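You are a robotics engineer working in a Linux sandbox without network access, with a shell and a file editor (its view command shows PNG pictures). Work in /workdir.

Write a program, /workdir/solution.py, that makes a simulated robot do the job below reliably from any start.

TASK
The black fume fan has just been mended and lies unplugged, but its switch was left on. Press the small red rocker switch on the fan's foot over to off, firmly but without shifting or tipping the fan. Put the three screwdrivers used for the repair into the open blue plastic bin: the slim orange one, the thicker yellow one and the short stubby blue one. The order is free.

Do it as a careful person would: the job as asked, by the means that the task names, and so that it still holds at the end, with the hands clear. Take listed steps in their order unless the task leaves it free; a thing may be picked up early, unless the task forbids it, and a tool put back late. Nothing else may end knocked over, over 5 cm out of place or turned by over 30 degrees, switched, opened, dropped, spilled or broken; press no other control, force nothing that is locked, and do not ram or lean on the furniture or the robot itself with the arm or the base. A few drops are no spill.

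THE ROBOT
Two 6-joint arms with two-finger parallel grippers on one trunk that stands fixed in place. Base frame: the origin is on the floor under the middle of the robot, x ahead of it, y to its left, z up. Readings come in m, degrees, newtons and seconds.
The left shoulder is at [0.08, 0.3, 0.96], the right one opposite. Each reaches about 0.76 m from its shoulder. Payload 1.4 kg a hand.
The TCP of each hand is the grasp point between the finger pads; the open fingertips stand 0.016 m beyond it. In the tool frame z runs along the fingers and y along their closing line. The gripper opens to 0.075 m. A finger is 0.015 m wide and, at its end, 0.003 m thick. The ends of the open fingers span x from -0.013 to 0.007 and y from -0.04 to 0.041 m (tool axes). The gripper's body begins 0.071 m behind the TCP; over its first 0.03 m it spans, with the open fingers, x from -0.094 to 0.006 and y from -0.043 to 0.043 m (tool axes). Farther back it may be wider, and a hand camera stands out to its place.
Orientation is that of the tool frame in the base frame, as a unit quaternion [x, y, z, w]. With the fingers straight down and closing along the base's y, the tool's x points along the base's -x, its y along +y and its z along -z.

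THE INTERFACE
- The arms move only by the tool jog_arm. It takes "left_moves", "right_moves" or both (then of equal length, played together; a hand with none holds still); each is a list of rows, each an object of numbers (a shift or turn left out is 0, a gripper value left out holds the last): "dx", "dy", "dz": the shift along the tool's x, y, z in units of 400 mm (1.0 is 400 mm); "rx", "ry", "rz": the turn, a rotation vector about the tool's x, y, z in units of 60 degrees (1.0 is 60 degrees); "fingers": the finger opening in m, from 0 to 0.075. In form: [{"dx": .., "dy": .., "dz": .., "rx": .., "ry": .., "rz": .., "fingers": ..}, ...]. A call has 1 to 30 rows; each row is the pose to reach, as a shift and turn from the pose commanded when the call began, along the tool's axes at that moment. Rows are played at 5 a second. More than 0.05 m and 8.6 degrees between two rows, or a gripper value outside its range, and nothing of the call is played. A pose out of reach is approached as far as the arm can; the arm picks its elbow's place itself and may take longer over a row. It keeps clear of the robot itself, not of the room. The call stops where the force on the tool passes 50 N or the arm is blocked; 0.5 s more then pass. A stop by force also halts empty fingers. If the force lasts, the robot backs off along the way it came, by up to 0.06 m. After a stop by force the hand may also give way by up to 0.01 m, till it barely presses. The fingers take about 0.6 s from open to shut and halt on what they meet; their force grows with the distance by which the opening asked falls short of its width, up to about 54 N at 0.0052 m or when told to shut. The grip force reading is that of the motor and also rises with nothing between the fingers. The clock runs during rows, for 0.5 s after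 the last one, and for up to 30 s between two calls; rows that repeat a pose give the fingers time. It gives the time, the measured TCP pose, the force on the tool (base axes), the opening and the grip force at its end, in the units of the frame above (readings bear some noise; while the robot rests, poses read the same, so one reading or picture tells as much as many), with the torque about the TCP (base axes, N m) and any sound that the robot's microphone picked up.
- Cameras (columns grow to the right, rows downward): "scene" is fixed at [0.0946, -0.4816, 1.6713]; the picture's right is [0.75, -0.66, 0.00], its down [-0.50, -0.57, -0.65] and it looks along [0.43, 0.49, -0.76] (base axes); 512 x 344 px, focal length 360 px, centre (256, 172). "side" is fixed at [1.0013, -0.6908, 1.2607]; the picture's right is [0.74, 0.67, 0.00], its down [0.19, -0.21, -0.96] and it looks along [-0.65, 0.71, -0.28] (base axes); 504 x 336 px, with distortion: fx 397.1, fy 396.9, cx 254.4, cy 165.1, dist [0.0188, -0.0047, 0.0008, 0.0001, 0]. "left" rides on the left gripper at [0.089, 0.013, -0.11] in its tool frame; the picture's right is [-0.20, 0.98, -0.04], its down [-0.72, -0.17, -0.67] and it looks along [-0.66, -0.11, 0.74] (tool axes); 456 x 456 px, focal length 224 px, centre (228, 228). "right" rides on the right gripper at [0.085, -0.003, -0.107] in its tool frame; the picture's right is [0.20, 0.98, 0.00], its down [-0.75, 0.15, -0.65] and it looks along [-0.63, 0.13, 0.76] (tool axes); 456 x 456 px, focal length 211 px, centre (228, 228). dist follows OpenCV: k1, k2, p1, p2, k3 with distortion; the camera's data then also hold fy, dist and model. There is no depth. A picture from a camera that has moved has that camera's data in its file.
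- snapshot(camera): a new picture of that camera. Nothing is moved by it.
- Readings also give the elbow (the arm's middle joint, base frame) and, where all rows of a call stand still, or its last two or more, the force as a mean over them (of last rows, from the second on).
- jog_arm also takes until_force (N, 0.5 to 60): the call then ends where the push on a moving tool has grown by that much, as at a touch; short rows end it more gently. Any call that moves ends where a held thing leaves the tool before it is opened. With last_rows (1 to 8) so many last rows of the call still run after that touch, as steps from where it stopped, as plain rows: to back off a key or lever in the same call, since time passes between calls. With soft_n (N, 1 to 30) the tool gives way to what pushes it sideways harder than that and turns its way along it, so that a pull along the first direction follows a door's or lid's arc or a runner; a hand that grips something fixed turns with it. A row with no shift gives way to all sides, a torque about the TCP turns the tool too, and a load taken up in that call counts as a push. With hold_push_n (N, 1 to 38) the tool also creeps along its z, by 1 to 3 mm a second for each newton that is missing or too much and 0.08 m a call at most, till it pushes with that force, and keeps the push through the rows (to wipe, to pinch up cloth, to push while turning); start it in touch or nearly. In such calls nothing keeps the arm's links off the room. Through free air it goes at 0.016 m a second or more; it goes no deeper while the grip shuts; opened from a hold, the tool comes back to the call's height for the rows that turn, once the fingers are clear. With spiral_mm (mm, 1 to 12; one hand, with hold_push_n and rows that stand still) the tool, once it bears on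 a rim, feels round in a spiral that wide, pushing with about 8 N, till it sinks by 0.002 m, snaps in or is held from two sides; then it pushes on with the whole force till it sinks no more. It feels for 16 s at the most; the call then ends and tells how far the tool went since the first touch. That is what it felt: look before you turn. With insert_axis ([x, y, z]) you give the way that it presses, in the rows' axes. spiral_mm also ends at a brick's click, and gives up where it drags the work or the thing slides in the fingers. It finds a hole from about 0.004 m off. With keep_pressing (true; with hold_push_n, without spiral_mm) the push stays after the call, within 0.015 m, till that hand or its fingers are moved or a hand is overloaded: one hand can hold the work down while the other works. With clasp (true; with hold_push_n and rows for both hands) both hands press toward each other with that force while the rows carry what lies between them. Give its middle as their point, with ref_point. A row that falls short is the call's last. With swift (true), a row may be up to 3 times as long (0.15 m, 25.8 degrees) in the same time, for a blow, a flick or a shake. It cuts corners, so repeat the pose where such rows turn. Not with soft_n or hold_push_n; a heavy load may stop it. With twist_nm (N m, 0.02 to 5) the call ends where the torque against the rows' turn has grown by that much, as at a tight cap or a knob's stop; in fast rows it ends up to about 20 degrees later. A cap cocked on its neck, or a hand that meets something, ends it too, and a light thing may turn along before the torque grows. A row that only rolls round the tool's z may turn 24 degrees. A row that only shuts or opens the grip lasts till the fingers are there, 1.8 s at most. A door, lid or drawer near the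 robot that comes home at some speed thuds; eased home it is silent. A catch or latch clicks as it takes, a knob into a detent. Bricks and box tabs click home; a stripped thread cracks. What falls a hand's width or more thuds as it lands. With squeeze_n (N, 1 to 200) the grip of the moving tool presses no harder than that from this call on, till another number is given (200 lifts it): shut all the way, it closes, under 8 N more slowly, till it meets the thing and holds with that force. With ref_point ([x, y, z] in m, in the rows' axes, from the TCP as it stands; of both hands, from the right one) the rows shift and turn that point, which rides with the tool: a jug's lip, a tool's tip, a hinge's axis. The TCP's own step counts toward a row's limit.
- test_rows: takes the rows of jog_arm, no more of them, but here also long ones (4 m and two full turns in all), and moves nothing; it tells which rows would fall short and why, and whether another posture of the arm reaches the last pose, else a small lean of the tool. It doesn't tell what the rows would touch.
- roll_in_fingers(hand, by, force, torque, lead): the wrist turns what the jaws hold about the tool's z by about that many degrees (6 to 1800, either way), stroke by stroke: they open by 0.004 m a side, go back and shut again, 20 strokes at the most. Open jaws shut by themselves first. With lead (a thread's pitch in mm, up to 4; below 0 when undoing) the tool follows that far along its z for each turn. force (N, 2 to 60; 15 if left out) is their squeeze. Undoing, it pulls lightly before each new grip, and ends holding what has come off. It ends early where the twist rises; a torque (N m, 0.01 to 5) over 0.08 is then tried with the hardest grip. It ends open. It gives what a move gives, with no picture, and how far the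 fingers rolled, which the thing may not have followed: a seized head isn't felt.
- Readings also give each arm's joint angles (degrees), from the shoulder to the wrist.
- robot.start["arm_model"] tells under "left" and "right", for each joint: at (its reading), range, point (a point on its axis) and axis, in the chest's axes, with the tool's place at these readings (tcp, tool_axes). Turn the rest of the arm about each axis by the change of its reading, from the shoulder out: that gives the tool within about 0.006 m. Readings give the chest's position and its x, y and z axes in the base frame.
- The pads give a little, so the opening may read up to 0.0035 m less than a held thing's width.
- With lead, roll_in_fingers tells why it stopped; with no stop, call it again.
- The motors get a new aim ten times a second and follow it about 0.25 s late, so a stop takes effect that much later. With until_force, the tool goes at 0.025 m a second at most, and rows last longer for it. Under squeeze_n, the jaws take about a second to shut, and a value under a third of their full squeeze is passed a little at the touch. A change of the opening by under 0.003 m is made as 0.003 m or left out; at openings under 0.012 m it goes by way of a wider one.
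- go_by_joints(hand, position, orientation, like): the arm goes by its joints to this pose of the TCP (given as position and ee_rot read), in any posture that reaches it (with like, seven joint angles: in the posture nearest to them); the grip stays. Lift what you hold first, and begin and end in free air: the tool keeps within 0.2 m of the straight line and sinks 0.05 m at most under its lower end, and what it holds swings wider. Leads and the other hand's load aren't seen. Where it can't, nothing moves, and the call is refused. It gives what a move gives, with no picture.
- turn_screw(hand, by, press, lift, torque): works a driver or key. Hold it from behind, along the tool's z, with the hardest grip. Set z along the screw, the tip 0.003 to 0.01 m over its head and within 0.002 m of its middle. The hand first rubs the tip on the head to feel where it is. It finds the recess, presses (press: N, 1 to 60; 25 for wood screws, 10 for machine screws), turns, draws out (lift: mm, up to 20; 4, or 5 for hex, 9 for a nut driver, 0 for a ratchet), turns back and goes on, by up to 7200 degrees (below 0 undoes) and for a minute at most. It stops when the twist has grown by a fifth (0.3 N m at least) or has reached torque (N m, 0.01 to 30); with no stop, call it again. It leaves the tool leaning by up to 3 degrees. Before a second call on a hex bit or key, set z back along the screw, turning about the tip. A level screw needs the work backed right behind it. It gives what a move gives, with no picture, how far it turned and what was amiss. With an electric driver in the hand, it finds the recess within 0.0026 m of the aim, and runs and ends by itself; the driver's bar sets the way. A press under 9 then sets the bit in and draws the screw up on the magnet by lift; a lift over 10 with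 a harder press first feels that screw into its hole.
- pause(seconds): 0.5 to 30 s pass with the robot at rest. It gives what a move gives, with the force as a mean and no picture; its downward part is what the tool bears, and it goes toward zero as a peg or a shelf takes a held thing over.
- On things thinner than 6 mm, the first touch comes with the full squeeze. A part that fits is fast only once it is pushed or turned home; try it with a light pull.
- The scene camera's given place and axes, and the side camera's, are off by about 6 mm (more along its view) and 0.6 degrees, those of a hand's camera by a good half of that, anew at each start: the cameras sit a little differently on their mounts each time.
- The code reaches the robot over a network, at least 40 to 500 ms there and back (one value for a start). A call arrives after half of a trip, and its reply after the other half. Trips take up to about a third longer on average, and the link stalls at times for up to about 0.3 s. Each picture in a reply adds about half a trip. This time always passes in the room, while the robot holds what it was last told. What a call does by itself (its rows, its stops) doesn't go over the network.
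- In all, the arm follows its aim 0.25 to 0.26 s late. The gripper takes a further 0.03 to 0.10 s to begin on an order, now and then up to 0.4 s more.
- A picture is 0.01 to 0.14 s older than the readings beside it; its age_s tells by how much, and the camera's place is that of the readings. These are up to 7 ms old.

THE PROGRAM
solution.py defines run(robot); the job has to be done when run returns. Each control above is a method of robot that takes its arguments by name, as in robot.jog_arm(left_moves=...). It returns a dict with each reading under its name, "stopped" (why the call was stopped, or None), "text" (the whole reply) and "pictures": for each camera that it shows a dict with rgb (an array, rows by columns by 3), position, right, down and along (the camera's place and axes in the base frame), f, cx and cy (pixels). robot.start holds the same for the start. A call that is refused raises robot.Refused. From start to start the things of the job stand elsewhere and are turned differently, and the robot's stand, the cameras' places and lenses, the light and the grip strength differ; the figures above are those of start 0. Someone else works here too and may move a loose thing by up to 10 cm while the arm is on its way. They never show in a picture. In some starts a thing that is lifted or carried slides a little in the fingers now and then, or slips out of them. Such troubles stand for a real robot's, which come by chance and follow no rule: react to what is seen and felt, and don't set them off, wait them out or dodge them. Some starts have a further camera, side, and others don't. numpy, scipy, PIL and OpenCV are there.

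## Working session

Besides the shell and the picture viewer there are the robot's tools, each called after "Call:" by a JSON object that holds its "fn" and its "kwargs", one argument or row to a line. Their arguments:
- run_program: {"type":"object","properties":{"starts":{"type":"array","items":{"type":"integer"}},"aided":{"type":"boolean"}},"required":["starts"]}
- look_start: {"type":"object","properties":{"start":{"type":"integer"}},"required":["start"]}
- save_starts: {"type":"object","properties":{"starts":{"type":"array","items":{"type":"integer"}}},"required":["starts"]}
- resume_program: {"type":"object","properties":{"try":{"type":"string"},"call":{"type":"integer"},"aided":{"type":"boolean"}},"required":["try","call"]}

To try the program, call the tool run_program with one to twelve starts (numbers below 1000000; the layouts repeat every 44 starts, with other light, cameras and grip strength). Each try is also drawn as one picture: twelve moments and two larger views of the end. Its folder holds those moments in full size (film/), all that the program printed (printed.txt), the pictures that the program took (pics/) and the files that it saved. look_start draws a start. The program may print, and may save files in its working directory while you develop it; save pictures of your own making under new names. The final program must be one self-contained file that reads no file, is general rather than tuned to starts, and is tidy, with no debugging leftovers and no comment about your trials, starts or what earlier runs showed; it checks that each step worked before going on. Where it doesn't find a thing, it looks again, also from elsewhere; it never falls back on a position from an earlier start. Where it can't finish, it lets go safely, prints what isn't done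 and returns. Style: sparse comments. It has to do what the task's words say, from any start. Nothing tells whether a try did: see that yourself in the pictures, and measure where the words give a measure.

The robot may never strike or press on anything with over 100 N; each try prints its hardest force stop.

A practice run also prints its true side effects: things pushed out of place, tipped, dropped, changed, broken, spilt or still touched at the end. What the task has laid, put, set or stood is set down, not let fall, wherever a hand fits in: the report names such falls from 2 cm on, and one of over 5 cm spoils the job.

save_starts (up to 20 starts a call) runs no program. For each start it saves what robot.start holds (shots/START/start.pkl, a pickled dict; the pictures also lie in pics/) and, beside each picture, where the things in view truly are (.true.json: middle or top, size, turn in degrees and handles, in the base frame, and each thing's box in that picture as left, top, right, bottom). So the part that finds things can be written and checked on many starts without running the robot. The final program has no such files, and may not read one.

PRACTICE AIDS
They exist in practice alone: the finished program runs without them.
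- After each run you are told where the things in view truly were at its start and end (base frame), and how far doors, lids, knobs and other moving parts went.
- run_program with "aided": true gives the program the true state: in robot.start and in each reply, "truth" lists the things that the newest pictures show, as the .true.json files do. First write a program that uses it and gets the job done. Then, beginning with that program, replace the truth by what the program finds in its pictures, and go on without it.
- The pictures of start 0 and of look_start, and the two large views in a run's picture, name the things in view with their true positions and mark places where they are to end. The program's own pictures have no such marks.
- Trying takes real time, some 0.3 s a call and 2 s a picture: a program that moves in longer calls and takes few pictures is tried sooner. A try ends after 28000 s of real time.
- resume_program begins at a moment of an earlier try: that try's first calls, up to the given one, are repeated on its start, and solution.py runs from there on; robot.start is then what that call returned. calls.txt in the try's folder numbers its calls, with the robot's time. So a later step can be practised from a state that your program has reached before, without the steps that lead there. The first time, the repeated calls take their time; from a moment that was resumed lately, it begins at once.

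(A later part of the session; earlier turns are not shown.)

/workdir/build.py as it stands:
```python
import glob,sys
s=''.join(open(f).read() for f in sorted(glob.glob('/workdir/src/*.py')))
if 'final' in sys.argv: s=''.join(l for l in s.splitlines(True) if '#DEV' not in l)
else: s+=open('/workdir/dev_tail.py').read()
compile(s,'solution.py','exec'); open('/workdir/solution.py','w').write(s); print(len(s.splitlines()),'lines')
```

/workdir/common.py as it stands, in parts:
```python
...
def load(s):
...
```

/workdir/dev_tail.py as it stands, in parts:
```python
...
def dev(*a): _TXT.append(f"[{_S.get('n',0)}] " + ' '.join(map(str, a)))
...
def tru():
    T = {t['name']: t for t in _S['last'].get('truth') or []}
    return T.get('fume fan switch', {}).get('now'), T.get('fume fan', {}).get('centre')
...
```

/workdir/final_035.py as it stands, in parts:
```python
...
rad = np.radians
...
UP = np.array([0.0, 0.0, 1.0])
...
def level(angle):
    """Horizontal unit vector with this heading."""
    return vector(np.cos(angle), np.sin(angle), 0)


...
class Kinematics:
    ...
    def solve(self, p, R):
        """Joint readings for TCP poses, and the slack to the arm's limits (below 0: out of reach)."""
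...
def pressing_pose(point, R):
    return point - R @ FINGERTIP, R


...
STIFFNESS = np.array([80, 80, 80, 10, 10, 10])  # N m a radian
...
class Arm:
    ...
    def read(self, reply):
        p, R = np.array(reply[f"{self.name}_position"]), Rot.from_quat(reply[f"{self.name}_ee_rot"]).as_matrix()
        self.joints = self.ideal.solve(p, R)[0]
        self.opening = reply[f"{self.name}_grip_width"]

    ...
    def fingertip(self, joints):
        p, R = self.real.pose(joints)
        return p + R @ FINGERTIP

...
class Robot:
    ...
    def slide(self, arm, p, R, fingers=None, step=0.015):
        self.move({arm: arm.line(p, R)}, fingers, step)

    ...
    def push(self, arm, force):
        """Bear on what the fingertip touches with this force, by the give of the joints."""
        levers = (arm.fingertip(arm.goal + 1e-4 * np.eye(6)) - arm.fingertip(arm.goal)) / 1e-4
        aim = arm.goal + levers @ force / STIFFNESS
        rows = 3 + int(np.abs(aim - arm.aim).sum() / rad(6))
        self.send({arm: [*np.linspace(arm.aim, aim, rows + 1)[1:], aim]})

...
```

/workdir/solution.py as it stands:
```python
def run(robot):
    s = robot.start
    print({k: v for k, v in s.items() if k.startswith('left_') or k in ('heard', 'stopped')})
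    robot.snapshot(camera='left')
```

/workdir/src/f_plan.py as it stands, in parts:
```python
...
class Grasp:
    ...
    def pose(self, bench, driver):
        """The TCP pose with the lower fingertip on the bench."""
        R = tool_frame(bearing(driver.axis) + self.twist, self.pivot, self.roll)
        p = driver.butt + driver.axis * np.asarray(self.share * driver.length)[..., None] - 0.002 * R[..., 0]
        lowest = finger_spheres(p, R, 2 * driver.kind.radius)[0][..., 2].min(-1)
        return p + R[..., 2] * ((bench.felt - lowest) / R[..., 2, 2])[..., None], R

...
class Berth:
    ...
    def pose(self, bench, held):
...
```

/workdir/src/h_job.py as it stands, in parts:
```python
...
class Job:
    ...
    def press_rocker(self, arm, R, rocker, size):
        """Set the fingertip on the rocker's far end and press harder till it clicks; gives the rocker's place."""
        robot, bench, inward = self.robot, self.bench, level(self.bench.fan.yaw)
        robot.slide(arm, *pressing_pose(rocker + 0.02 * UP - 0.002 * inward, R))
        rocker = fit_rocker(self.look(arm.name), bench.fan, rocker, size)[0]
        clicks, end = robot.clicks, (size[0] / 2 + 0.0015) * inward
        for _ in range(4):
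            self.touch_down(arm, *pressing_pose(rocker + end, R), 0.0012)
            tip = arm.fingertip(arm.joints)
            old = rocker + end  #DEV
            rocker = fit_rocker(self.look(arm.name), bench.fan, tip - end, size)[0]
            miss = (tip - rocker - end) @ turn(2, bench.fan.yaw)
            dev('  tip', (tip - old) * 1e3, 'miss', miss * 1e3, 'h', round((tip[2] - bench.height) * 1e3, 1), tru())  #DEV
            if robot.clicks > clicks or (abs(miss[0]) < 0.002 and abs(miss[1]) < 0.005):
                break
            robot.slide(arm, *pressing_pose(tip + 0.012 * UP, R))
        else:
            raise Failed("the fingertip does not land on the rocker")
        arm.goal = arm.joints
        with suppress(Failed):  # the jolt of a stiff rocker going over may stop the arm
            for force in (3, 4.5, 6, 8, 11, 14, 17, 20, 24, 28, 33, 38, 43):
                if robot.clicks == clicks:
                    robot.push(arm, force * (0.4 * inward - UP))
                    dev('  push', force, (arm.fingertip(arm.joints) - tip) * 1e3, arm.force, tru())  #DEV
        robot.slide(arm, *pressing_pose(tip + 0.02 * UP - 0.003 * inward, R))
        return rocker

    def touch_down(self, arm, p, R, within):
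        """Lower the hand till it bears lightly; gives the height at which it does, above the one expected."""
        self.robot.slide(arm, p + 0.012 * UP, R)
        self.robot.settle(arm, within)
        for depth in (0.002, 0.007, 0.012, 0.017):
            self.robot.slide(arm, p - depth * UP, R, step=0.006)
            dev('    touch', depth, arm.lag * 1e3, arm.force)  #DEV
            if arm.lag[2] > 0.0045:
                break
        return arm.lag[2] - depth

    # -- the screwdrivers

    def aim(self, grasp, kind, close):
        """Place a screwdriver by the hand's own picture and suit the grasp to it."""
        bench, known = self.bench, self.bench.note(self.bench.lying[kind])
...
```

Call:
{"fn": "resume_program", "kwargs": {
  "try": "035_start35000",
  "call": 42,
  "aided": true
}}

```text
start 35000: the program ran to its end; ended at 79 s after 1 calls; force stops 0; side effects: fume fan is still touched; fan switch is still touched; picture: runs/037_start35000/film.png
truly, at the start (base frame, m): fume fan switch middle [0.584, 0.171, 0.889], turned to 12.0 degrees (shut -12.0, open 12.0); fume fan middle [0.618, 0.217, 0.938], turned -89.0 degrees; flat screwdriver middle [0.546, 0.01, 0.87], turned 1.0 degrees; knob bin middle [0.504, -0.304, 0.923], turned 166.0 degrees; stubby screwdriver middle [0.521, 0.113, 0.88], turned 71.0 degrees; cross-head screwdriver middle [0.648, -0.084, 0.877], turned 0.0 degrees; skirted knob middle [0.466, -0.312, 0.875], turned -178.0 degrees; dome knob middle [0.48, -0.264, 0.877], turned 41.0 degrees; dome knob middle [0.501, -0.322, 0.877], turned 135.0 degrees; barrel knob middle [0.509, -0.28, 0.874], turned -6.0 degrees; barrel knob middle [0.532, -0.321, 0.874], turned 88.0 degrees; skirted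 knob middle [0.543, -0.286, 0.875], turned -53.0 degrees; fume fan plug middle [0.639, 0.36, 0.882], turned -107.0 degrees; fume fan cord middle [0.672, 0.292, 0.924]; roll of copper tape middle [0.78, 0.162, 0.888], turned -118.0 degrees; spare pickup middle [0.823, 0.284, 0.872], turned -57.0 degrees
truly, at the end (base frame, m): fume fan switch middle [0.586, 0.171, 0.889], turned to -12.0 degrees (shut -12.0, open 12.0); fume fan middle [0.619, 0.217, 0.938], turned -89.0 degrees; flat screwdriver middle [0.546, 0.01, 0.87], turned 1.0 degrees; knob bin middle [0.504, -0.304, 0.923], turned 166.0 degrees; stubby screwdriver middle [0.521, 0.113, 0.88], turned 71.0 degrees; cross-head screwdriver middle [0.648, -0.084, 0.877], turned 0.0 degrees; fan rotor middle [0.619, 0.217, 0.944], turned to 0.1 degrees (shut 0.0, open 360.0); fume fan cord middle [0.672, 0.292, 0.924]; roll of copper tape middle [0.78, 0.162, 0.888], turned -118.0 degrees; fume fan plug middle [0.639, 0.36, 0.881], turned -107.0 degrees; spare pickup middle [0.823, 0.284, 0.872], turned -57.0 degrees; skirted knob middle [0.466, -0.312, 0.875], turned -178.0 degrees; dome knob middle [0.48, -0.264, 0.877], turned 41.0 degrees; dome knob middle [0.501, -0.322, 0.877], turned 135.0 degrees; barrel knob middle [0.509, -0.28, 0.874], turned -6.0 degrees; preamp battery middle [0.927, 0.229, 0.872], turned -153.0 degrees
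truly, parts that move: fume fan switch turns from -12 (shut) to 12 (open) degrees: 12 at the start, -12 to 12 on the way, -12 at the end; fan rotor turns from 0 (shut) to 360 (open) degrees: 0.1 at the start, 0.1 to 0.1 on the way, 0.1 at the end
{'stopped': None, 'left_position': [0.5875, 0.1696, 0.89], 'left_ee_rot': [0.692, 0.654, 0.21, 0.223], 'left_ft_force': [-5.5, 0.3, 26.5], 'left_torque': [0.1, -0.08, 0.04], 'left_grip_width': 0.0, 'left_gripper_force': 41.2, 'left_joint angles': [21.5, 37.4, 0.0, 85.7, 22.5, 100.4, -75.0], 'left_elbow': [0.2279, 0.234, 1.17], 'heard': 'click'}
```

Call:
{"fn": "resume_program", "kwargs": {
  "try": "035_start35000",
  "call": 43,
  "aided": true
}}

```text
start 35000: the program ran to its end; ended at 82 s after 1 calls; force stops 0; side effects: fume fan is still touched; fan switch is still touched; picture: runs/038_start35000/film.png
truly, at the start (base frame, m): fume fan switch middle [0.584, 0.171, 0.889], turned to 12.0 degrees (shut -12.0, open 12.0); fume fan middle [0.618, 0.217, 0.938], turned -89.0 degrees; flat screwdriver middle [0.546, 0.01, 0.87], turned 1.0 degrees; knob bin middle [0.504, -0.304, 0.923], turned 166.0 degrees; stubby screwdriver middle [0.521, 0.113, 0.88], turned 71.0 degrees; cross-head screwdriver middle [0.648, -0.084, 0.877], turned 0.0 degrees; skirted knob middle [0.466, -0.312, 0.875], turned -178.0 degrees; dome knob middle [0.48, -0.264, 0.877], turned 41.0 degrees; dome knob middle [0.501, -0.322, 0.877], turned 135.0 degrees; barrel knob middle [0.509, -0.28, 0.874], turned -6.0 degrees; barrel knob middle [0.532, -0.321, 0.874], turned 88.0 degrees; skirted knob middle [0.543, -0.286, 0.875], turned -53.0 degrees; fume fan plug middle [0.639, 0.36, 0.882], turned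 -107.0 degrees; fume fan cord middle [0.672, 0.292, 0.924]; roll of copper tape middle [0.78, 0.162, 0.888], turned -118.0 degrees; spare pickup middle [0.823, 0.284, 0.872], turned -57.0 degrees
truly, at the end (base frame, m): fume fan switch middle [0.585, 0.171, 0.889], turned to -12.0 degrees (shut -12.0, open 12.0); fume fan middle [0.618, 0.217, 0.938], turned -89.0 degrees; flat screwdriver middle [0.546, 0.01, 0.87], turned 1.0 degrees; knob bin middle [0.504, -0.304, 0.923], turned 166.0 degrees; stubby screwdriver middle [0.521, 0.113, 0.88], turned 71.0 degrees; cross-head screwdriver middle [0.648, -0.084, 0.877], turned 0.0 degrees; fan rotor middle [0.618, 0.217, 0.944], turned to 0.1 degrees (shut 0.0, open 360.0); fume fan cord middle [0.672, 0.292, 0.924]; roll of copper tape middle [0.78, 0.162, 0.888], turned -118.0 degrees; fume fan plug middle [0.639, 0.36, 0.882], turned -107.0 degrees; spare pickup middle [0.823, 0.284, 0.872], turned -57.0 degrees; skirted knob middle [0.466, -0.312, 0.875], turned -178.0 degrees; dome knob middle [0.48, -0.264, 0.877], turned 41.0 degrees; dome knob middle [0.501, -0.322, 0.877], turned 135.0 degrees; barrel knob middle [0.509, -0.28, 0.874], turned -6.0 degrees; barrel knob middle [0.532, -0.321, 0.874], turned 88.0 degrees
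truly, parts that move: fume fan switch turns from -12 (shut) to 12 (open) degrees: 12 at the start, -12 to 12 on the way, -12 at the end; fan rotor turns from 0 (shut) to 360 (open) degrees: 0.1 at the start, 0.1 to 0.1 on the way, 0.1 at the end
{'stopped': None, 'left_position': [0.5922, 0.1687, 0.9063], 'left_ee_rot': [0.687, 0.65, 0.225, 0.234], 'left_ft_force': [5.1, -0.8, -1.5], 'left_torque': [-0.07, -0.03, -0.02], 'left_grip_width': 0.0, 'left_gripper_force': 41.3, 'left_joint angles': [21.7, 36.3, 0.0, 85.0, 22.4, 101.5, -75.3], 'left_elbow': [0.2239, 0.235, 1.173]}
```

```bash
cd /workdir && ls runs/037_start35000/pics runs/038_start35000/pics && python - <<'E'
import cv2,glob,numpy as np
fs=['runs/035_start35000/pics/037_left.png',sorted(glob.glob('runs/037_start35000/pics/*left.png'))[-1],sorted(glob.glob('runs/038_start35000/pics/*left.png'))[-1]]
a=[cv2.imread(f) for f in fs]
top=np.hstack([cv2.resize(x,(560,560)) for x in a])
bot=np.hstack([cv2.resize(np.clip((x[160:300,150:290]/255.)**0.55*255,0,255).astype('uint8'),(560,560),interpolation=cv2.INTER_CUBIC) for x in a])
cv2.imwrite('v/a.png',np.vstack([top,bot]))
E
```

```text
runs/037_start35000/pics:
054_left.json
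054_left.png

runs/038_start35000/pics:
055_left.json
055_left.png
```

View /workdir/v/a.png

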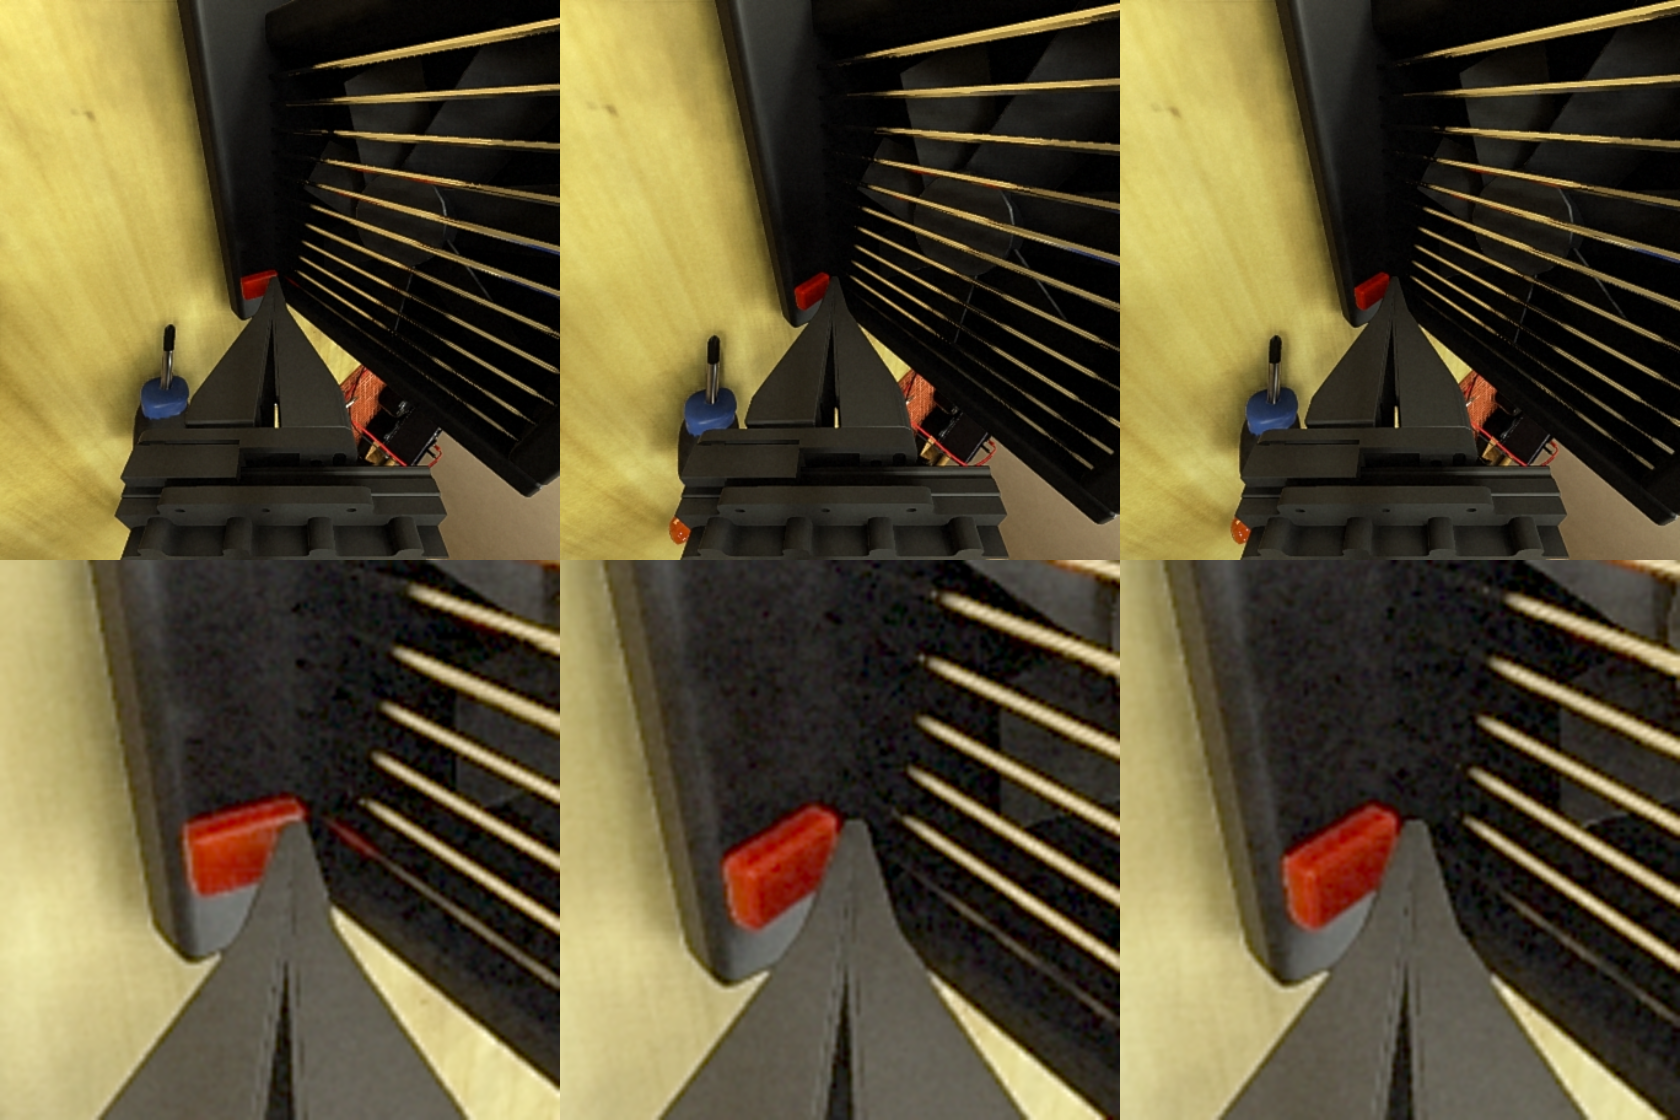

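```bash
cd /workdir && cat runs/035_start35000/pics/037_left.json | head -c 600; echo; cat > mkprobe.py <<'E'
import sys,glob,json,pickle
mode=sys.argv[1]
s=open('final_035.py').read()
st=pickle.load(open(sorted(glob.glob('shots/*/start.pkl'))[0],'rb'))
cam=json.load(open('runs/035_start35000/pics/037_left.json'))
s+=f'''
MODEL={st["arm_model"]!r}
CAM={cam!r}
def run(api):
    np.set_printoptions(precision=1, suppress=True)
    api.start.setdefault("arm_model", MODEL)
    api.start["pictures"] = {{c: api.snapshot(camera=c)["pictures"][c] for c in ("left", "right")}}
    robot = Robot(api); arm = robot.arms[0]
    axes = np.array([CAM["right"], CAM["down"], CAM["along"]]).T
    R = Rot.from_matrix(axes @ arm.lens.T).as_matrix(); p = np.array(CAM["position"]) - R @ arm.eye
    arm.goal = arm.ideal.solve(p, R)[0]; tip = arm.fingertip(arm.goal); inward = level(rad(1)); way = 0.4 * inward - UP
    levers = (arm.fingertip(arm.goal + 1e-4 * np.eye(6)) - arm.fingertip(arm.goal)) / 1e-4
    arm.aim = arm.goal + levers @ (33 * way) / STIFFNESS
    def show(tag):
        o = api.snapshot(camera="left"); T = {{t["name"]: t for t in o["truth"]}}
        print(tag, (arm.fingertip(arm.joints) - tip) * 1e3, o.get("left_ft_force"), T["fume fan switch"]["centre"], T["fume fan"]["centre"])
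    show("click")
    if {mode!r} == "old":
        robot.push(arm, 0 * way); show("release")
        robot.slide(arm, *pressing_pose(tip + 0.02 * UP - 0.003 * inward, R)); show("up")
    else:
        robot.push(arm, 33 / 4 * way); show("ease")
        arm.goal = arm.joints
        robot.slide(arm, *pressing_pose(arm.fingertip(arm.goal) + 0.025 * UP - 0.002 * inward, R)); show("up")
    robot.slide(arm, *pressing_pose(tip + 0.053 * UP - 0.05 * inward, R)); show("off")
'''
open('solution.py','w').write(s)
E
python mkprobe.py old
```

```text
{"position": [0.5287, 0.2504, 1.0014], "right": [0.8041, -0.0774, 0.5895], "down": [-0.3815, -0.8276, 0.4117], "along": [0.456, -0.556, -0.695], "f": 211.3, "cx": 228.0, "cy": 228.0, "age_s": 0.076}
```

Call:
{"fn": "resume_program", "kwargs": {
  "try": "035_start35000",
  "call": 42,
  "aided": true
}}

```text
start 35000: the program ran to its end; ended at 86 s after 9 calls; force stops 0; side effects: none; picture: runs/039_start35000/film.png
truly, at the start (base frame, m): fume fan switch middle [0.584, 0.171, 0.889], turned to 12.0 degrees (shut -12.0, open 12.0); fume fan middle [0.618, 0.217, 0.938], turned -89.0 degrees; flat screwdriver middle [0.546, 0.01, 0.87], turned 1.0 degrees; knob bin middle [0.504, -0.304, 0.923], turned 166.0 degrees; stubby screwdriver middle [0.521, 0.113, 0.88], turned 71.0 degrees; cross-head screwdriver middle [0.648, -0.084, 0.877], turned 0.0 degrees; skirted knob middle [0.466, -0.312, 0.875], turned -178.0 degrees; dome knob middle [0.48, -0.264, 0.877], turned 41.0 degrees; dome knob middle [0.501, -0.322, 0.877], turned 135.0 degrees; barrel knob middle [0.509, -0.28, 0.874], turned -6.0 degrees; barrel knob middle [0.532, -0.321, 0.874], turned 88.0 degrees; skirted knob middle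 [0.543, -0.286, 0.875], turned -53.0 degrees; fume fan plug middle [0.639, 0.36, 0.882], turned -107.0 degrees; fume fan cord middle [0.672, 0.292, 0.924]; roll of copper tape middle [0.78, 0.162, 0.888], turned -118.0 degrees; spare pickup middle [0.823, 0.284, 0.872], turned -57.0 degrees
truly, at the end (base frame, m): fume fan switch middle [0.575, 0.175, 0.889], turned to -12.0 degrees (shut -12.0, open 12.0); fume fan middle [0.611, 0.22, 0.938], turned -92.0 degrees; flat screwdriver middle [0.546, 0.01, 0.87], turned 1.0 degrees; knob bin middle [0.504, -0.304, 0.923], turned 166.0 degrees; stubby screwdriver middle [0.521, 0.113, 0.88], turned 71.0 degrees; cross-head screwdriver middle [0.648, -0.084, 0.877], turned 0.0 degrees; fan rotor middle [0.611, 0.22, 0.944], turned to 1.2 degrees (shut 0.0, open 360.0); fume fan cord middle [0.666, 0.292, 0.923]; fume fan plug middle [0.638, 0.361, 0.882], turned -107.0 degrees; roll of copper tape middle [0.78, 0.162, 0.888], turned -118.0 degrees; skirted knob middle [0.466, -0.312, 0.875], turned -178.0 degrees; dome knob middle [0.48, -0.264, 0.877], turned 41.0 degrees; dome knob middle [0.501, -0.322, 0.877], turned 135.0 degrees; spare pickup middle [0.823, 0.284, 0.872], turned -57.0 degrees; barrel knob middle [0.509, -0.28, 0.874], turned -6.0 degrees; barrel knob middle [0.532, -0.321, 0.874], turned 88.0 degrees
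truly, parts that move: fume fan switch turns from -12 (shut) to 12 (open) degrees: 12 at the start, -12 to 12 on the way, -12 at the end; fan rotor turns from 0 (shut) to 360 (open) degrees: 0.1 at the start, 0.1 to 1.2 on the way, 1.2 at the end
click [  3.   -1.  -20.3] None [0.586, 0.171, 0.889] [0.619, 0.217, 0.938]
release [ 7.6 -1.6 -3.9] None [0.584, 0.172, 0.889] [0.618, 0.218, 0.938]
up [-1.6 -0.1 21. ] None [0.575, 0.175, 0.889] [0.611, 0.22, 0.938]
off [-49.   -1.3  51.9] None [0.575, 0.175, 0.889] [0.611, 0.22, 0.938]
```

```bash
cd /workdir && python mkprobe.py new
```

```text
(no output)
```

Call:
{"fn": "resume_program", "kwargs": {
  "try": "035_start35000",
  "call": 42,
  "aided": true
}}

```text
start 35000: the program ran to its end; ended at 88 s after 10 calls; force stops 0; side effects: none; picture: runs/040_start35000/film.png
truly, at the start (base frame, m): fume fan switch middle [0.584, 0.171, 0.889], turned to 12.0 degrees (shut -12.0, open 12.0); fume fan middle [0.618, 0.217, 0.938], turned -89.0 degrees; flat screwdriver middle [0.546, 0.01, 0.87], turned 1.0 degrees; knob bin middle [0.504, -0.304, 0.923], turned 166.0 degrees; stubby screwdriver middle [0.521, 0.113, 0.88], turned 71.0 degrees; cross-head screwdriver middle [0.648, -0.084, 0.877], turned 0.0 degrees; skirted knob middle [0.466, -0.312, 0.875], turned -178.0 degrees; dome knob middle [0.48, -0.264, 0.877], turned 41.0 degrees; dome knob middle [0.501, -0.322, 0.877], turned 135.0 degrees; barrel knob middle [0.509, -0.28, 0.874], turned -6.0 degrees; barrel knob middle [0.532, -0.321, 0.874], turned 88.0 degrees; skirted knob middle [0.543, -0.286, 0.875], turned -53.0 degrees; fume fan plug middle [0.639, 0.36, 0.882], turned -107.0 degrees; fume fan cord middle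 [0.672, 0.292, 0.924]; roll of copper tape middle [0.78, 0.162, 0.888], turned -118.0 degrees; spare pickup middle [0.823, 0.284, 0.872], turned -57.0 degrees
truly, at the end (base frame, m): fume fan switch middle [0.581, 0.173, 0.889], turned to -12.0 degrees (shut -12.0, open 12.0); fume fan middle [0.615, 0.218, 0.938], turned -90.0 degrees; flat screwdriver middle [0.546, 0.01, 0.87], turned 1.0 degrees; knob bin middle [0.504, -0.304, 0.923], turned 166.0 degrees; stubby screwdriver middle [0.521, 0.113, 0.88], turned 71.0 degrees; cross-head screwdriver middle [0.648, -0.084, 0.877], turned 0.0 degrees; fan rotor middle [0.615, 0.218, 0.944], turned to 0.5 degrees (shut 0.0, open 360.0); fume fan cord middle [0.668, 0.292, 0.923]; fume fan plug middle [0.638, 0.361, 0.882], turned -107.0 degrees; roll of copper tape middle [0.78, 0.162, 0.888], turned -118.0 degrees; skirted knob middle [0.466, -0.312, 0.875], turned -178.0 degrees; dome knob middle [0.48, -0.264, 0.877], turned 41.0 degrees; dome knob middle [0.501, -0.322, 0.877], turned 135.0 degrees; spare pickup middle [0.823, 0.284, 0.872], turned -57.0 degrees; barrel knob middle [0.509, -0.28, 0.874], turned -6.0 degrees; barrel knob middle [0.532, -0.321, 0.874], turned 88.0 degrees
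truly, parts that move: fume fan switch turns from -12 (shut) to 12 (open) degrees: 12 at the start, -12 to 12 on the way, -12 at the end; fan rotor turns from 0 (shut) to 360 (open) degrees: 0.1 at the start, 0 to 0.5 on the way, 0.5 at the end
click [  3.   -1.  -20.3] None [0.586, 0.171, 0.889] [0.619, 0.217, 0.938]
ease [ 8.9 -2.3 -6.3] None [0.586, 0.171, 0.889] [0.619, 0.217, 0.938]
up [ 4.2 -2.  13.8] None [0.581, 0.173, 0.889] [0.615, 0.218, 0.938]
off [-49.2  -1.7  53.1] None [0.581, 0.173, 0.889] [0.615, 0.218, 0.938]
```

```bash
cd /workdir && python - <<'E'
s=open('mkprobe.py').read()
s=s.replace('''        robot.slide(arm, *pressing_pose(arm.fingertip(arm.goal) + 0.025 * UP - 0.002 * inward, R)); show("up")''','''        robot.push(arm, 0 * way); show("release")
        p, R1 = arm.real.pose(arm.goal)
        robot.slide(arm, p + 0.025 * UP, R1); show("up")''')
open('mkprobe.py','w').write(s)
E
python mkprobe.py new
```

```text
(no output)
```

Call:
{"fn": "resume_program", "kwargs": {
  "try": "035_start35000",
  "call": 42,
  "aided": true
}}

```text
start 35000: the program ran to its end; ended at 88 s after 11 calls; force stops 0; side effects: none; picture: runs/041_start35000/film.png
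truly, at the start (base frame, m): fume fan switch middle [0.584, 0.171, 0.889], turned to 12.0 degrees (shut -12.0, open 12.0); fume fan middle [0.618, 0.217, 0.938], turned -89.0 degrees; flat screwdriver middle [0.546, 0.01, 0.87], turned 1.0 degrees; knob bin middle [0.504, -0.304, 0.923], turned 166.0 degrees; stubby screwdriver middle [0.521, 0.113, 0.88], turned 71.0 degrees; cross-head screwdriver middle [0.648, -0.084, 0.877], turned 0.0 degrees; skirted knob middle [0.466, -0.312, 0.875], turned -178.0 degrees; dome knob middle [0.48, -0.264, 0.877], turned 41.0 degrees; dome knob middle [0.501, -0.322, 0.877], turned 135.0 degrees; barrel knob middle [0.509, -0.28, 0.874], turned -6.0 degrees; barrel knob middle [0.532, -0.321, 0.874], turned 88.0 degrees; skirted knob middle [0.543, -0.286, 0.875], turned -53.0 degrees; fume fan plug middle [0.639, 0.36, 0.882], turned -107.0 degrees; fume fan cord middle [0.672, 0.292, 0.924]; roll of copper tape middle [0.78, 0.162, 0.888], turned -118.0 degrees; spare pickup middle [0.823, 0.284, 0.872], turned -57.0 degrees
truly, at the end (base frame, m): fume fan switch middle [0.579, 0.17, 0.889], turned to -12.0 degrees (shut -12.0, open 12.0); fume fan middle [0.613, 0.216, 0.938], turned -91.0 degrees; flat screwdriver middle [0.546, 0.01, 0.87], turned 1.0 degrees; knob bin middle [0.504, -0.304, 0.923], turned 166.0 degrees; stubby screwdriver middle [0.521, 0.113, 0.88], turned 71.0 degrees; cross-head screwdriver middle [0.648, -0.084, 0.877], turned 0.0 degrees; fan rotor middle [0.613, 0.216, 0.944], turned to 1.4 degrees (shut 0.0, open 360.0); fume fan cord middle [0.668, 0.291, 0.923]; fume fan plug middle [0.638, 0.36, 0.882], turned -107.0 degrees; roll of copper tape middle [0.78, 0.162, 0.888], turned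 -118.0 degrees; skirted knob middle [0.466, -0.312, 0.875], turned -178.0 degrees; dome knob middle [0.48, -0.264, 0.877], turned 41.0 degrees; dome knob middle [0.501, -0.322, 0.877], turned 135.0 degrees; spare pickup middle [0.823, 0.284, 0.872], turned -57.0 degrees; barrel knob middle [0.509, -0.28, 0.874], turned -6.0 degrees; barrel knob middle [0.532, -0.321, 0.874], turned 88.0 degrees
truly, parts that move: fume fan switch turns from -12 (shut) to 12 (open) degrees: 12 at the start, -12 to 12 on the way, -12 at the end; fan rotor turns from 0 (shut) to 360 (open) degrees: 0.1 at the start, 0.1 to 1.4 on the way, 1.4 at the end
click [  3.   -1.  -20.3] None [0.586, 0.171, 0.889] [0.619, 0.217, 0.938]
ease [ 9.1 -2.5 -6.2] None [0.586, 0.171, 0.889] [0.619, 0.217, 0.938]
release [10.4 -1.3 -3.9] None [0.586, 0.171, 0.889] [0.62, 0.217, 0.938]
up [ 2.3 -3.4  4.2] None [0.578, 0.17, 0.889] [0.613, 0.216, 0.938]
off [-49.1  -1.8  53.6] None [0.579, 0.17, 0.889] [0.613, 0.216, 0.938]
```

```bash
cd /workdir && ls runs/041_start35000/pics | grep png | tr '\n' ' ' && cat > zoom.py <<'E'
import cv2,glob,numpy as np,sys
fs=sorted(glob.glob(f'runs/{sys.argv[1]}*/pics/*left.png'))[int(sys.argv[2]):int(sys.argv[3])]
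a=[cv2.imread(f) for f in fs]; w=min(560,1800//len(a))
g=lambda x:np.clip((x/255.)**0.4*300,0,255).astype('uint8')
top=np.hstack([cv2.resize(g(x),(w,w)) for x in a])
bot=np.hstack([cv2.resize(g(cv2.GaussianBlur(x[175:275,175:275],(0,0),0.7)),(w,w),interpolation=cv2.INTER_CUBIC) for x in a])
cv2.imwrite('v/a.png',np.vstack([top,bot]))
E
python zoom.py 041 2 5
```

```text
054_left.png 055_right.png 056_left.png 058_left.png 061_left.png 063_left.png 065_left.png 
```

View /workdir/v/a.png

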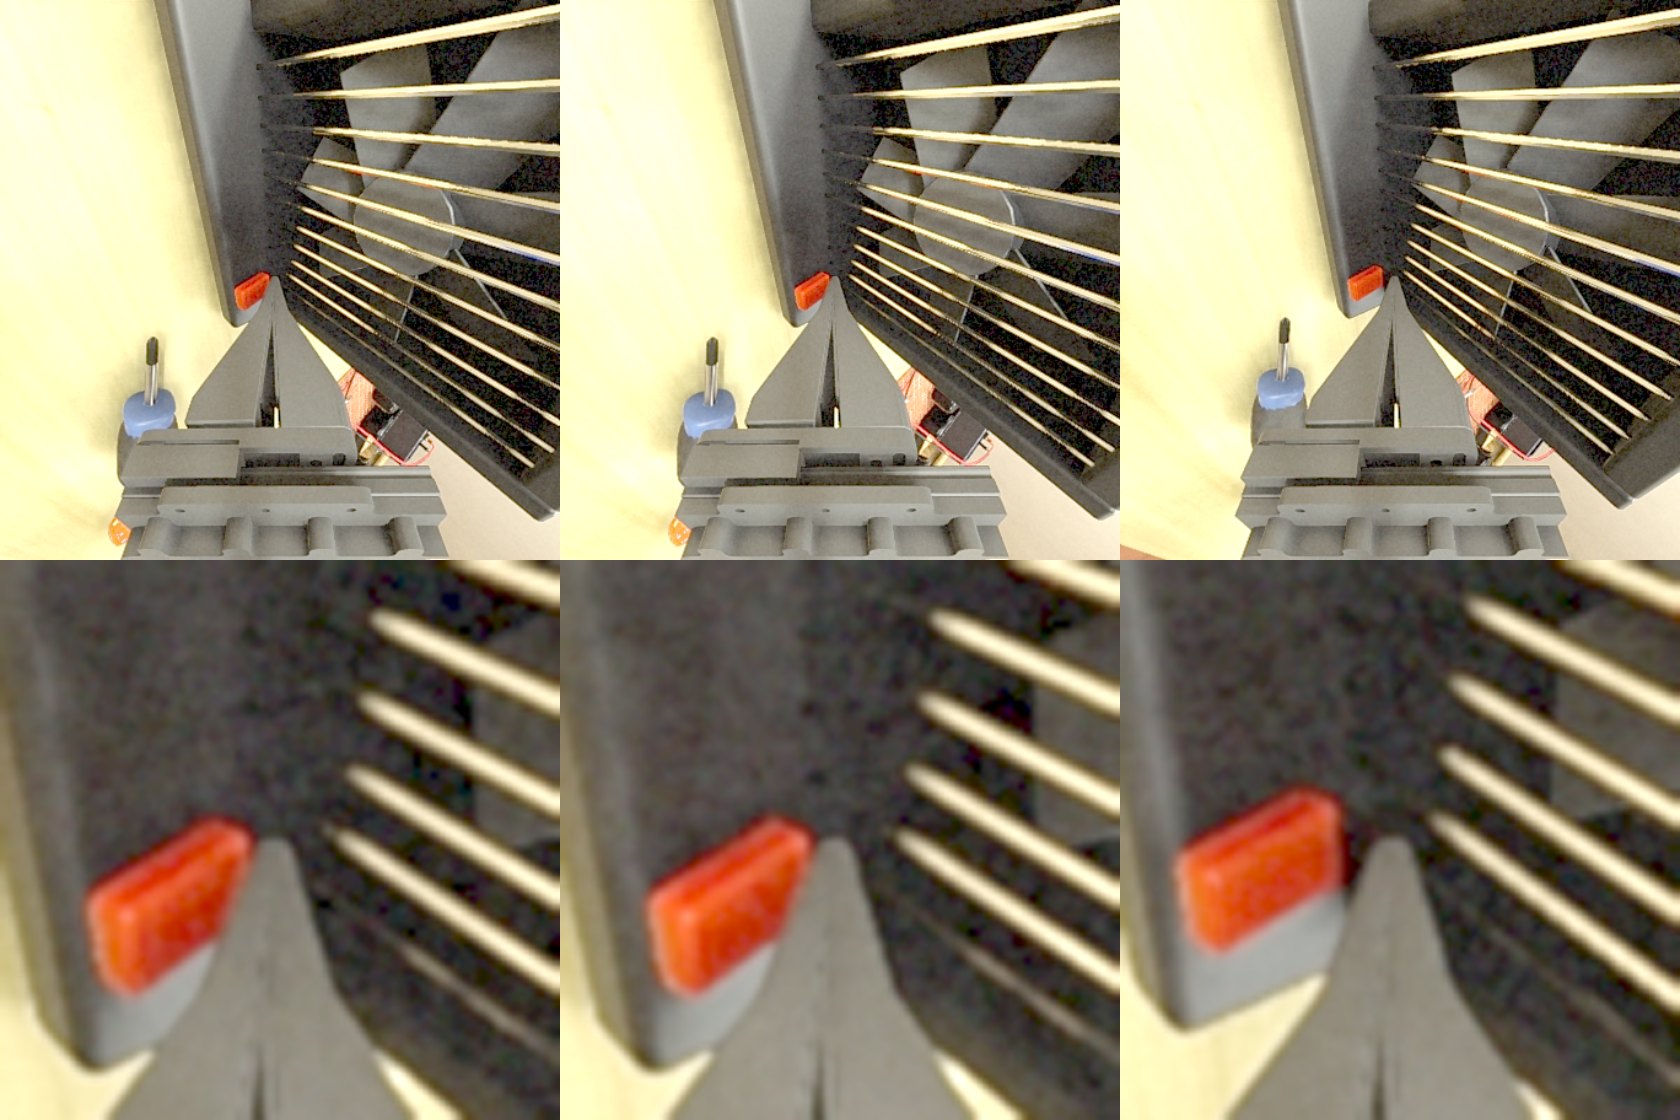

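```bash
cd /workdir && python - <<'E'
s=open('mkprobe.py').read()
a=s.index('    if {mode!r} == "old":'); b=s.index('    robot.slide(arm, *pressing_pose(tip + 0.053')
s=s[:a]+'{body}\n'+s[b:]
s=s.replace("mode=sys.argv[1]","body=sys.stdin.read()").replace('o.get("left_ft_force"), T["fume fan switch"]["centre"], T["fume fan"]["centre"]','T["fume fan switch"]["centre"], T["fume fan"]["centre"]')
open('mkprobe.py','w').write(s)
E
python mkprobe.py <<'E'
    robot.push(arm, 33 / 4 * way); show("ease")
    arm.goal = arm.joints
    p, R1 = arm.real.pose(arm.goal)
    for h in (0.004, 0.008, 0.012, 0.016, 0.02, 0.026):
        robot.slide(arm, p + h * (UP - 0.3 * inward), R1, step=0.001); show(h)
E
```

```text
(no output)
```

Call:
{"fn": "resume_program", "kwargs": {
  "try": "035_start35000",
  "call": 42,
  "aided": true
}}

```text
start 35000: the program ran to its end; ended at 101 s after 20 calls; force stops 0; side effects: none; picture: runs/042_start35000/film.png
truly, at the start (base frame, m): fume fan switch middle [0.584, 0.171, 0.889], turned to 12.0 degrees (shut -12.0, open 12.0); fume fan middle [0.618, 0.217, 0.938], turned -89.0 degrees; flat screwdriver middle [0.546, 0.01, 0.87], turned 1.0 degrees; knob bin middle [0.504, -0.304, 0.923], turned 166.0 degrees; stubby screwdriver middle [0.521, 0.113, 0.88], turned 71.0 degrees; cross-head screwdriver middle [0.648, -0.084, 0.877], turned 0.0 degrees; skirted knob middle [0.466, -0.312, 0.875], turned -178.0 degrees; dome knob middle [0.48, -0.264, 0.877], turned 41.0 degrees; dome knob middle [0.501, -0.322, 0.877], turned 135.0 degrees; barrel knob middle [0.509, -0.28, 0.874], turned -6.0 degrees; barrel knob middle [0.532, -0.321, 0.874], turned 88.0 degrees; skirted knob middle [0.543, -0.286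, 0.875], turned -53.0 degrees; fume fan plug middle [0.639, 0.36, 0.882], turned -107.0 degrees; fume fan cord middle [0.672, 0.292, 0.924]; roll of copper tape middle [0.78, 0.162, 0.888], turned -118.0 degrees; spare pickup middle [0.823, 0.284, 0.872], turned -57.0 degrees
truly, at the end (base frame, m): fume fan switch middle [0.579, 0.172, 0.889], turned to -12.0 degrees (shut -12.0, open 12.0); fume fan middle [0.614, 0.217, 0.938], turned -91.0 degrees; flat screwdriver middle [0.546, 0.01, 0.87], turned 1.0 degrees; knob bin middle [0.504, -0.304, 0.923], turned 166.0 degrees; stubby screwdriver middle [0.521, 0.113, 0.88], turned 71.0 degrees; cross-head screwdriver middle [0.648, -0.084, 0.877], turned 0.0 degrees; fan rotor middle [0.614, 0.217, 0.944], turned to 0.7 degrees (shut 0.0, open 360.0); fume fan cord middle [0.668, 0.292, 0.923]; fume fan plug middle [0.638, 0.36, 0.882], turned -107.0 degrees; roll of copper tape middle [0.78, 0.162, 0.888], turned -118.0 degrees; skirted knob middle [0.466, -0.312, 0.875], turned -178.0 degrees; dome knob middle [0.48, -0.264, 0.877], turned 41.0 degrees; dome knob middle [0.501, -0.322, 0.877], turned 135.0 degrees; spare pickup middle [0.823, 0.284, 0.872], turned -57.0 degrees; barrel knob middle [0.509, -0.28, 0.874], turned -6.0 degrees; barrel knob middle [0.532, -0.321, 0.874], turned 88.0 degrees
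truly, parts that move: fume fan switch turns from -12 (shut) to 12 (open) degrees: 12 at the start, -12 to 12 on the way, -12 at the end; fan rotor turns from 0 (shut) to 360 (open) degrees: 0.1 at the start, 0.1 to 0.7 on the way, 0.7 at the end
click [  3.   -1.  -20.3] [0.586, 0.171, 0.889] [0.619, 0.217, 0.938]
ease [ 9.1 -2.5 -6.2] [0.586, 0.171, 0.889] [0.619, 0.217, 0.938]
0.004 [ 9.8 -3.2 -3.3] [0.586, 0.171, 0.889] [0.62, 0.217, 0.938]
0.008 [ 8.7 -3.  -3.2] [0.585, 0.171, 0.889] [0.619, 0.217, 0.938]
0.012 [ 5.6 -2.7 -3.1] [0.582, 0.171, 0.889] [0.616, 0.216, 0.938]
0.016 [ 3.4 -3.1 -2.8] [0.58, 0.172, 0.889] [0.615, 0.217, 0.938]
0.02 [ 2.3 -2.8 10.5] [0.579, 0.172, 0.889] [0.614, 0.217, 0.938]
0.026 [ 2.6 -2.5 18. ] [0.579, 0.172, 0.889] [0.614, 0.217, 0.938]
off [-48.8  -0.8  52.9] [0.579, 0.172, 0.889] [0.614, 0.217, 0.938]
```

```bash
cd /workdir && python mkprobe.py <<'E'
    robot.push(arm, 33 / 4 * way); show("ease")
    arm.goal = arm.joints
    for f in (3, 5, 7, 9, 11):
        robot.push(arm, f * UP); show(f"{f} aim {(arm.fingertip(arm.aim) - tip) * 1e3}")
        if arm.lag[2] > 0.008: break
    arm.goal = arm.joints
E
```

```text
(no output)
```

Call:
{"fn": "resume_program", "kwargs": {
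  "try": "035_start35000",
  "call": 42,
  "aided": true
}}

```text
start 35000: the program ran to its end; ended at 91 s after 14 calls; force stops 0; side effects: none; picture: runs/043_start35000/film.png
truly, at the start (base frame, m): fume fan switch middle [0.584, 0.171, 0.889], turned to 12.0 degrees (shut -12.0, open 12.0); fume fan middle [0.618, 0.217, 0.938], turned -89.0 degrees; flat screwdriver middle [0.546, 0.01, 0.87], turned 1.0 degrees; knob bin middle [0.504, -0.304, 0.923], turned 166.0 degrees; stubby screwdriver middle [0.521, 0.113, 0.88], turned 71.0 degrees; cross-head screwdriver middle [0.648, -0.084, 0.877], turned 0.0 degrees; skirted knob middle [0.466, -0.312, 0.875], turned -178.0 degrees; dome knob middle [0.48, -0.264, 0.877], turned 41.0 degrees; dome knob middle [0.501, -0.322, 0.877], turned 135.0 degrees; barrel knob middle [0.509, -0.28, 0.874], turned -6.0 degrees; barrel knob middle [0.532, -0.321, 0.874], turned 88.0 degrees; skirted knob middle [0.543, -0.286, 0.875], turned -53.0 degrees; fume fan plug middle [0.639, 0.36, 0.882], turned -107.0 degrees; fume fan cord middle [0.672, 0.292, 0.924]; roll of copper tape middle [0.78, 0.162, 0.888], turned -118.0 degrees; spare pickup middle [0.823, 0.284, 0.872], turned -57.0 degrees
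truly, at the end (base frame, m): fume fan switch middle [0.601, 0.161, 0.889], turned to -12.0 degrees (shut -12.0, open 12.0); fume fan middle [0.63, 0.211, 0.938], turned -83.0 degrees; flat screwdriver middle [0.546, 0.01, 0.87], turned 1.0 degrees; knob bin middle [0.504, -0.304, 0.923], turned 166.0 degrees; stubby screwdriver middle [0.521, 0.113, 0.88], turned 71.0 degrees; cross-head screwdriver middle [0.648, -0.084, 0.877], turned 0.0 degrees; fan rotor middle [0.63, 0.211, 0.944], turned to 1.8 degrees (shut 0.0, open 360.0); fume fan cord middle [0.678, 0.291, 0.925]; fume fan plug middle [0.64, 0.36, 0.881], turned -107.0 degrees; roll of copper tape middle [0.78, 0.162, 0.888], turned -118.0 degrees; skirted knob middle [0.466, -0.312, 0.875], turned -178.0 degrees; dome knob middle [0.48, -0.264, 0.877], turned 41.0 degrees; dome knob middle [0.501, -0.322, 0.877], turned 135.0 degrees; spare pickup middle [0.823, 0.284, 0.872], turned -57.0 degrees; barrel knob middle [0.509, -0.28, 0.874], turned -6.0 degrees; barrel knob middle [0.532, -0.321, 0.874], turned 88.0 degrees
truly, parts that move: fume fan switch turns from -12 (shut) to 12 (open) degrees: 12 at the start, -12 to 12 on the way, -12 at the end; fan rotor turns from 0 (shut) to 360 (open) degrees: 0.1 at the start, 0.1 to 1.9 on the way, 1.8 at the end
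click [  3.   -1.  -20.3] [0.586, 0.171, 0.889] [0.619, 0.217, 0.938]
ease [ 9.1 -2.5 -6.2] [0.586, 0.171, 0.889] [0.619, 0.217, 0.938]
3 aim [21.9 -4.  17.4] [12.  -2.2 -2.7] [0.588, 0.17, 0.889] [0.621, 0.217, 0.938]
5 aim [29.6 -4.7 33.7] [12.7 -2.  -2. ] [0.588, 0.17, 0.89] [0.621, 0.217, 0.938]
7 aim [36.7 -5.2 50.4] [25.  -5.  25.6] [0.601, 0.162, 0.889] [0.629, 0.211, 0.938]
off [-48.7  -0.9  51.8] [0.601, 0.161, 0.889] [0.63, 0.211, 0.938]
```

```bash
cd /workdir && python mkprobe.py <<'E'
    robot.push(arm, 33 / 4 * way); show("ease")
    arm.goal = arm.joints
    robot.slide(arm, *pressing_pose(arm.fingertip(arm.goal) + 0.022 * UP + 0.003 * inward, R)); show("up")
E
```

```text
(no output)
```

Call:
{"fn": "resume_program", "kwargs": {
  "try": "035_start35000",
  "call": 42,
  "aided": true
}}

```text
start 35000: the program ran to its end; ended at 88 s after 10 calls; force stops 0; side effects: none; picture: runs/044_start35000/film.png
truly, at the start (base frame, m): fume fan switch middle [0.584, 0.171, 0.889], turned to 12.0 degrees (shut -12.0, open 12.0); fume fan middle [0.618, 0.217, 0.938], turned -89.0 degrees; flat screwdriver middle [0.546, 0.01, 0.87], turned 1.0 degrees; knob bin middle [0.504, -0.304, 0.923], turned 166.0 degrees; stubby screwdriver middle [0.521, 0.113, 0.88], turned 71.0 degrees; cross-head screwdriver middle [0.648, -0.084, 0.877], turned 0.0 degrees; skirted knob middle [0.466, -0.312, 0.875], turned -178.0 degrees; dome knob middle [0.48, -0.264, 0.877], turned 41.0 degrees; dome knob middle [0.501, -0.322, 0.877], turned 135.0 degrees; barrel knob middle [0.509, -0.28, 0.874], turned -6.0 degrees; barrel knob middle [0.532, -0.321, 0.874], turned 88.0 degrees; skirted knob middle [0.543, -0.286, 0.875], turned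 -53.0 degrees; fume fan plug middle [0.639, 0.36, 0.882], turned -107.0 degrees; fume fan cord middle [0.672, 0.292, 0.924]; roll of copper tape middle [0.78, 0.162, 0.888], turned -118.0 degrees; spare pickup middle [0.823, 0.284, 0.872], turned -57.0 degrees
truly, at the end (base frame, m): fume fan switch middle [0.584, 0.172, 0.889], turned to -12.0 degrees (shut -12.0, open 12.0); fume fan middle [0.618, 0.218, 0.938], turned -90.0 degrees; flat screwdriver middle [0.546, 0.01, 0.87], turned 1.0 degrees; knob bin middle [0.504, -0.304, 0.923], turned 166.0 degrees; stubby screwdriver middle [0.521, 0.113, 0.88], turned 71.0 degrees; cross-head screwdriver middle [0.648, -0.084, 0.877], turned 0.0 degrees; fan rotor middle [0.617, 0.218, 0.944], turned to 0.3 degrees (shut 0.0, open 360.0); fume fan cord middle [0.67, 0.292, 0.924]; fume fan plug middle [0.638, 0.36, 0.882], turned -107.0 degrees; roll of copper tape middle [0.78, 0.162, 0.888], turned -118.0 degrees; skirted knob middle [0.466, -0.312, 0.875], turned -178.0 degrees; dome knob middle [0.48, -0.264, 0.877], turned 41.0 degrees; dome knob middle [0.501, -0.322, 0.877], turned 135.0 degrees; spare pickup middle [0.823, 0.284, 0.872], turned -57.0 degrees; barrel knob middle [0.509, -0.28, 0.874], turned -6.0 degrees; barrel knob middle [0.532, -0.321, 0.874], turned 88.0 degrees
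truly, parts that move: fume fan switch turns from -12 (shut) to 12 (open) degrees: 12 at the start, -12 to 12 on the way, -12 at the end; fan rotor turns from 0 (shut) to 360 (open) degrees: 0.1 at the start, 0 to 0.3 on the way, 0.3 at the end
click [  3.   -1.  -20.3] [0.586, 0.171, 0.889] [0.619, 0.217, 0.938]
ease [ 8.9 -2.3 -6.3] [0.586, 0.171, 0.889] [0.619, 0.217, 0.938]
up [ 6.8 -2.4  8.1] [0.584, 0.172, 0.889] [0.617, 0.218, 0.938]
off [-48.8  -1.7  53.3] [0.584, 0.172, 0.889] [0.618, 0.218, 0.938]
```

```bash
cd /workdir && python - <<'E'
f='src/h_job.py'; s=open(f).read()
a=s.index('        with suppress(Failed):  # the jolt of a stiff rocker'); b=s.index('    def touch_down')
s=s[:a]+'''        if robot.clicks == clicks:
            self.bear_down(arm, 0.4 * inward - UP)
        # The fingertip may have slid behind the rocker, from where drawing it back would drag the fan along.
        robot.slide(arm, *pressing_pose(arm.fingertip(arm.goal) + 0.022 * UP + 0.002 * inward, R))
        dev('  up', (arm.fingertip(arm.goal) - tip) * 1e3, arm.lag * 1e3, tru())  #DEV
        return rocker

    def bear_down(self, arm, way):
        """Push harder and harder till there is a click, then ease off."""
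        robot, clicks = self.robot, self.robot.clicks
        with suppress(Failed):  # the jolt of a stiff rocker going over may stop the arm
            for force in (3, 4.5, 6, 8, 11, 14, 17, 20, 24, 28, 33, 38, 43):
                robot.push(arm, force * way)
                dev('  push', force, arm.lag * 1e3, arm.force, tru())  #DEV
                if robot.clicks > clicks:
                    break
            robot.push(arm, force / 4 * way)
            dev('  ease', force, arm.lag * 1e3, tru())  #DEV
        arm.goal = arm.joints

'''+s[b:]
open(f,'w').write(s)
E
python build.py; for d in runs/0[12]*/dev.txt runs/03[0-4]*/dev.txt; do m=$(grep -oE "push [0-9]+" $d | awk '{if($2>m)m=$2}END{print m+0}'); [ $m -ge 20 ] && echo "$(basename $(dirname $d)):$m"; done | tr '\n' ' '
```

```text
1826 lines
021_start21:23 022_start7:23 023_start18:28 023_start22:23 028_start76:24 029_start18:38 029_start22:20 029_start32:20 029_start7:28 029_start76:33 034_start19060:24 
```

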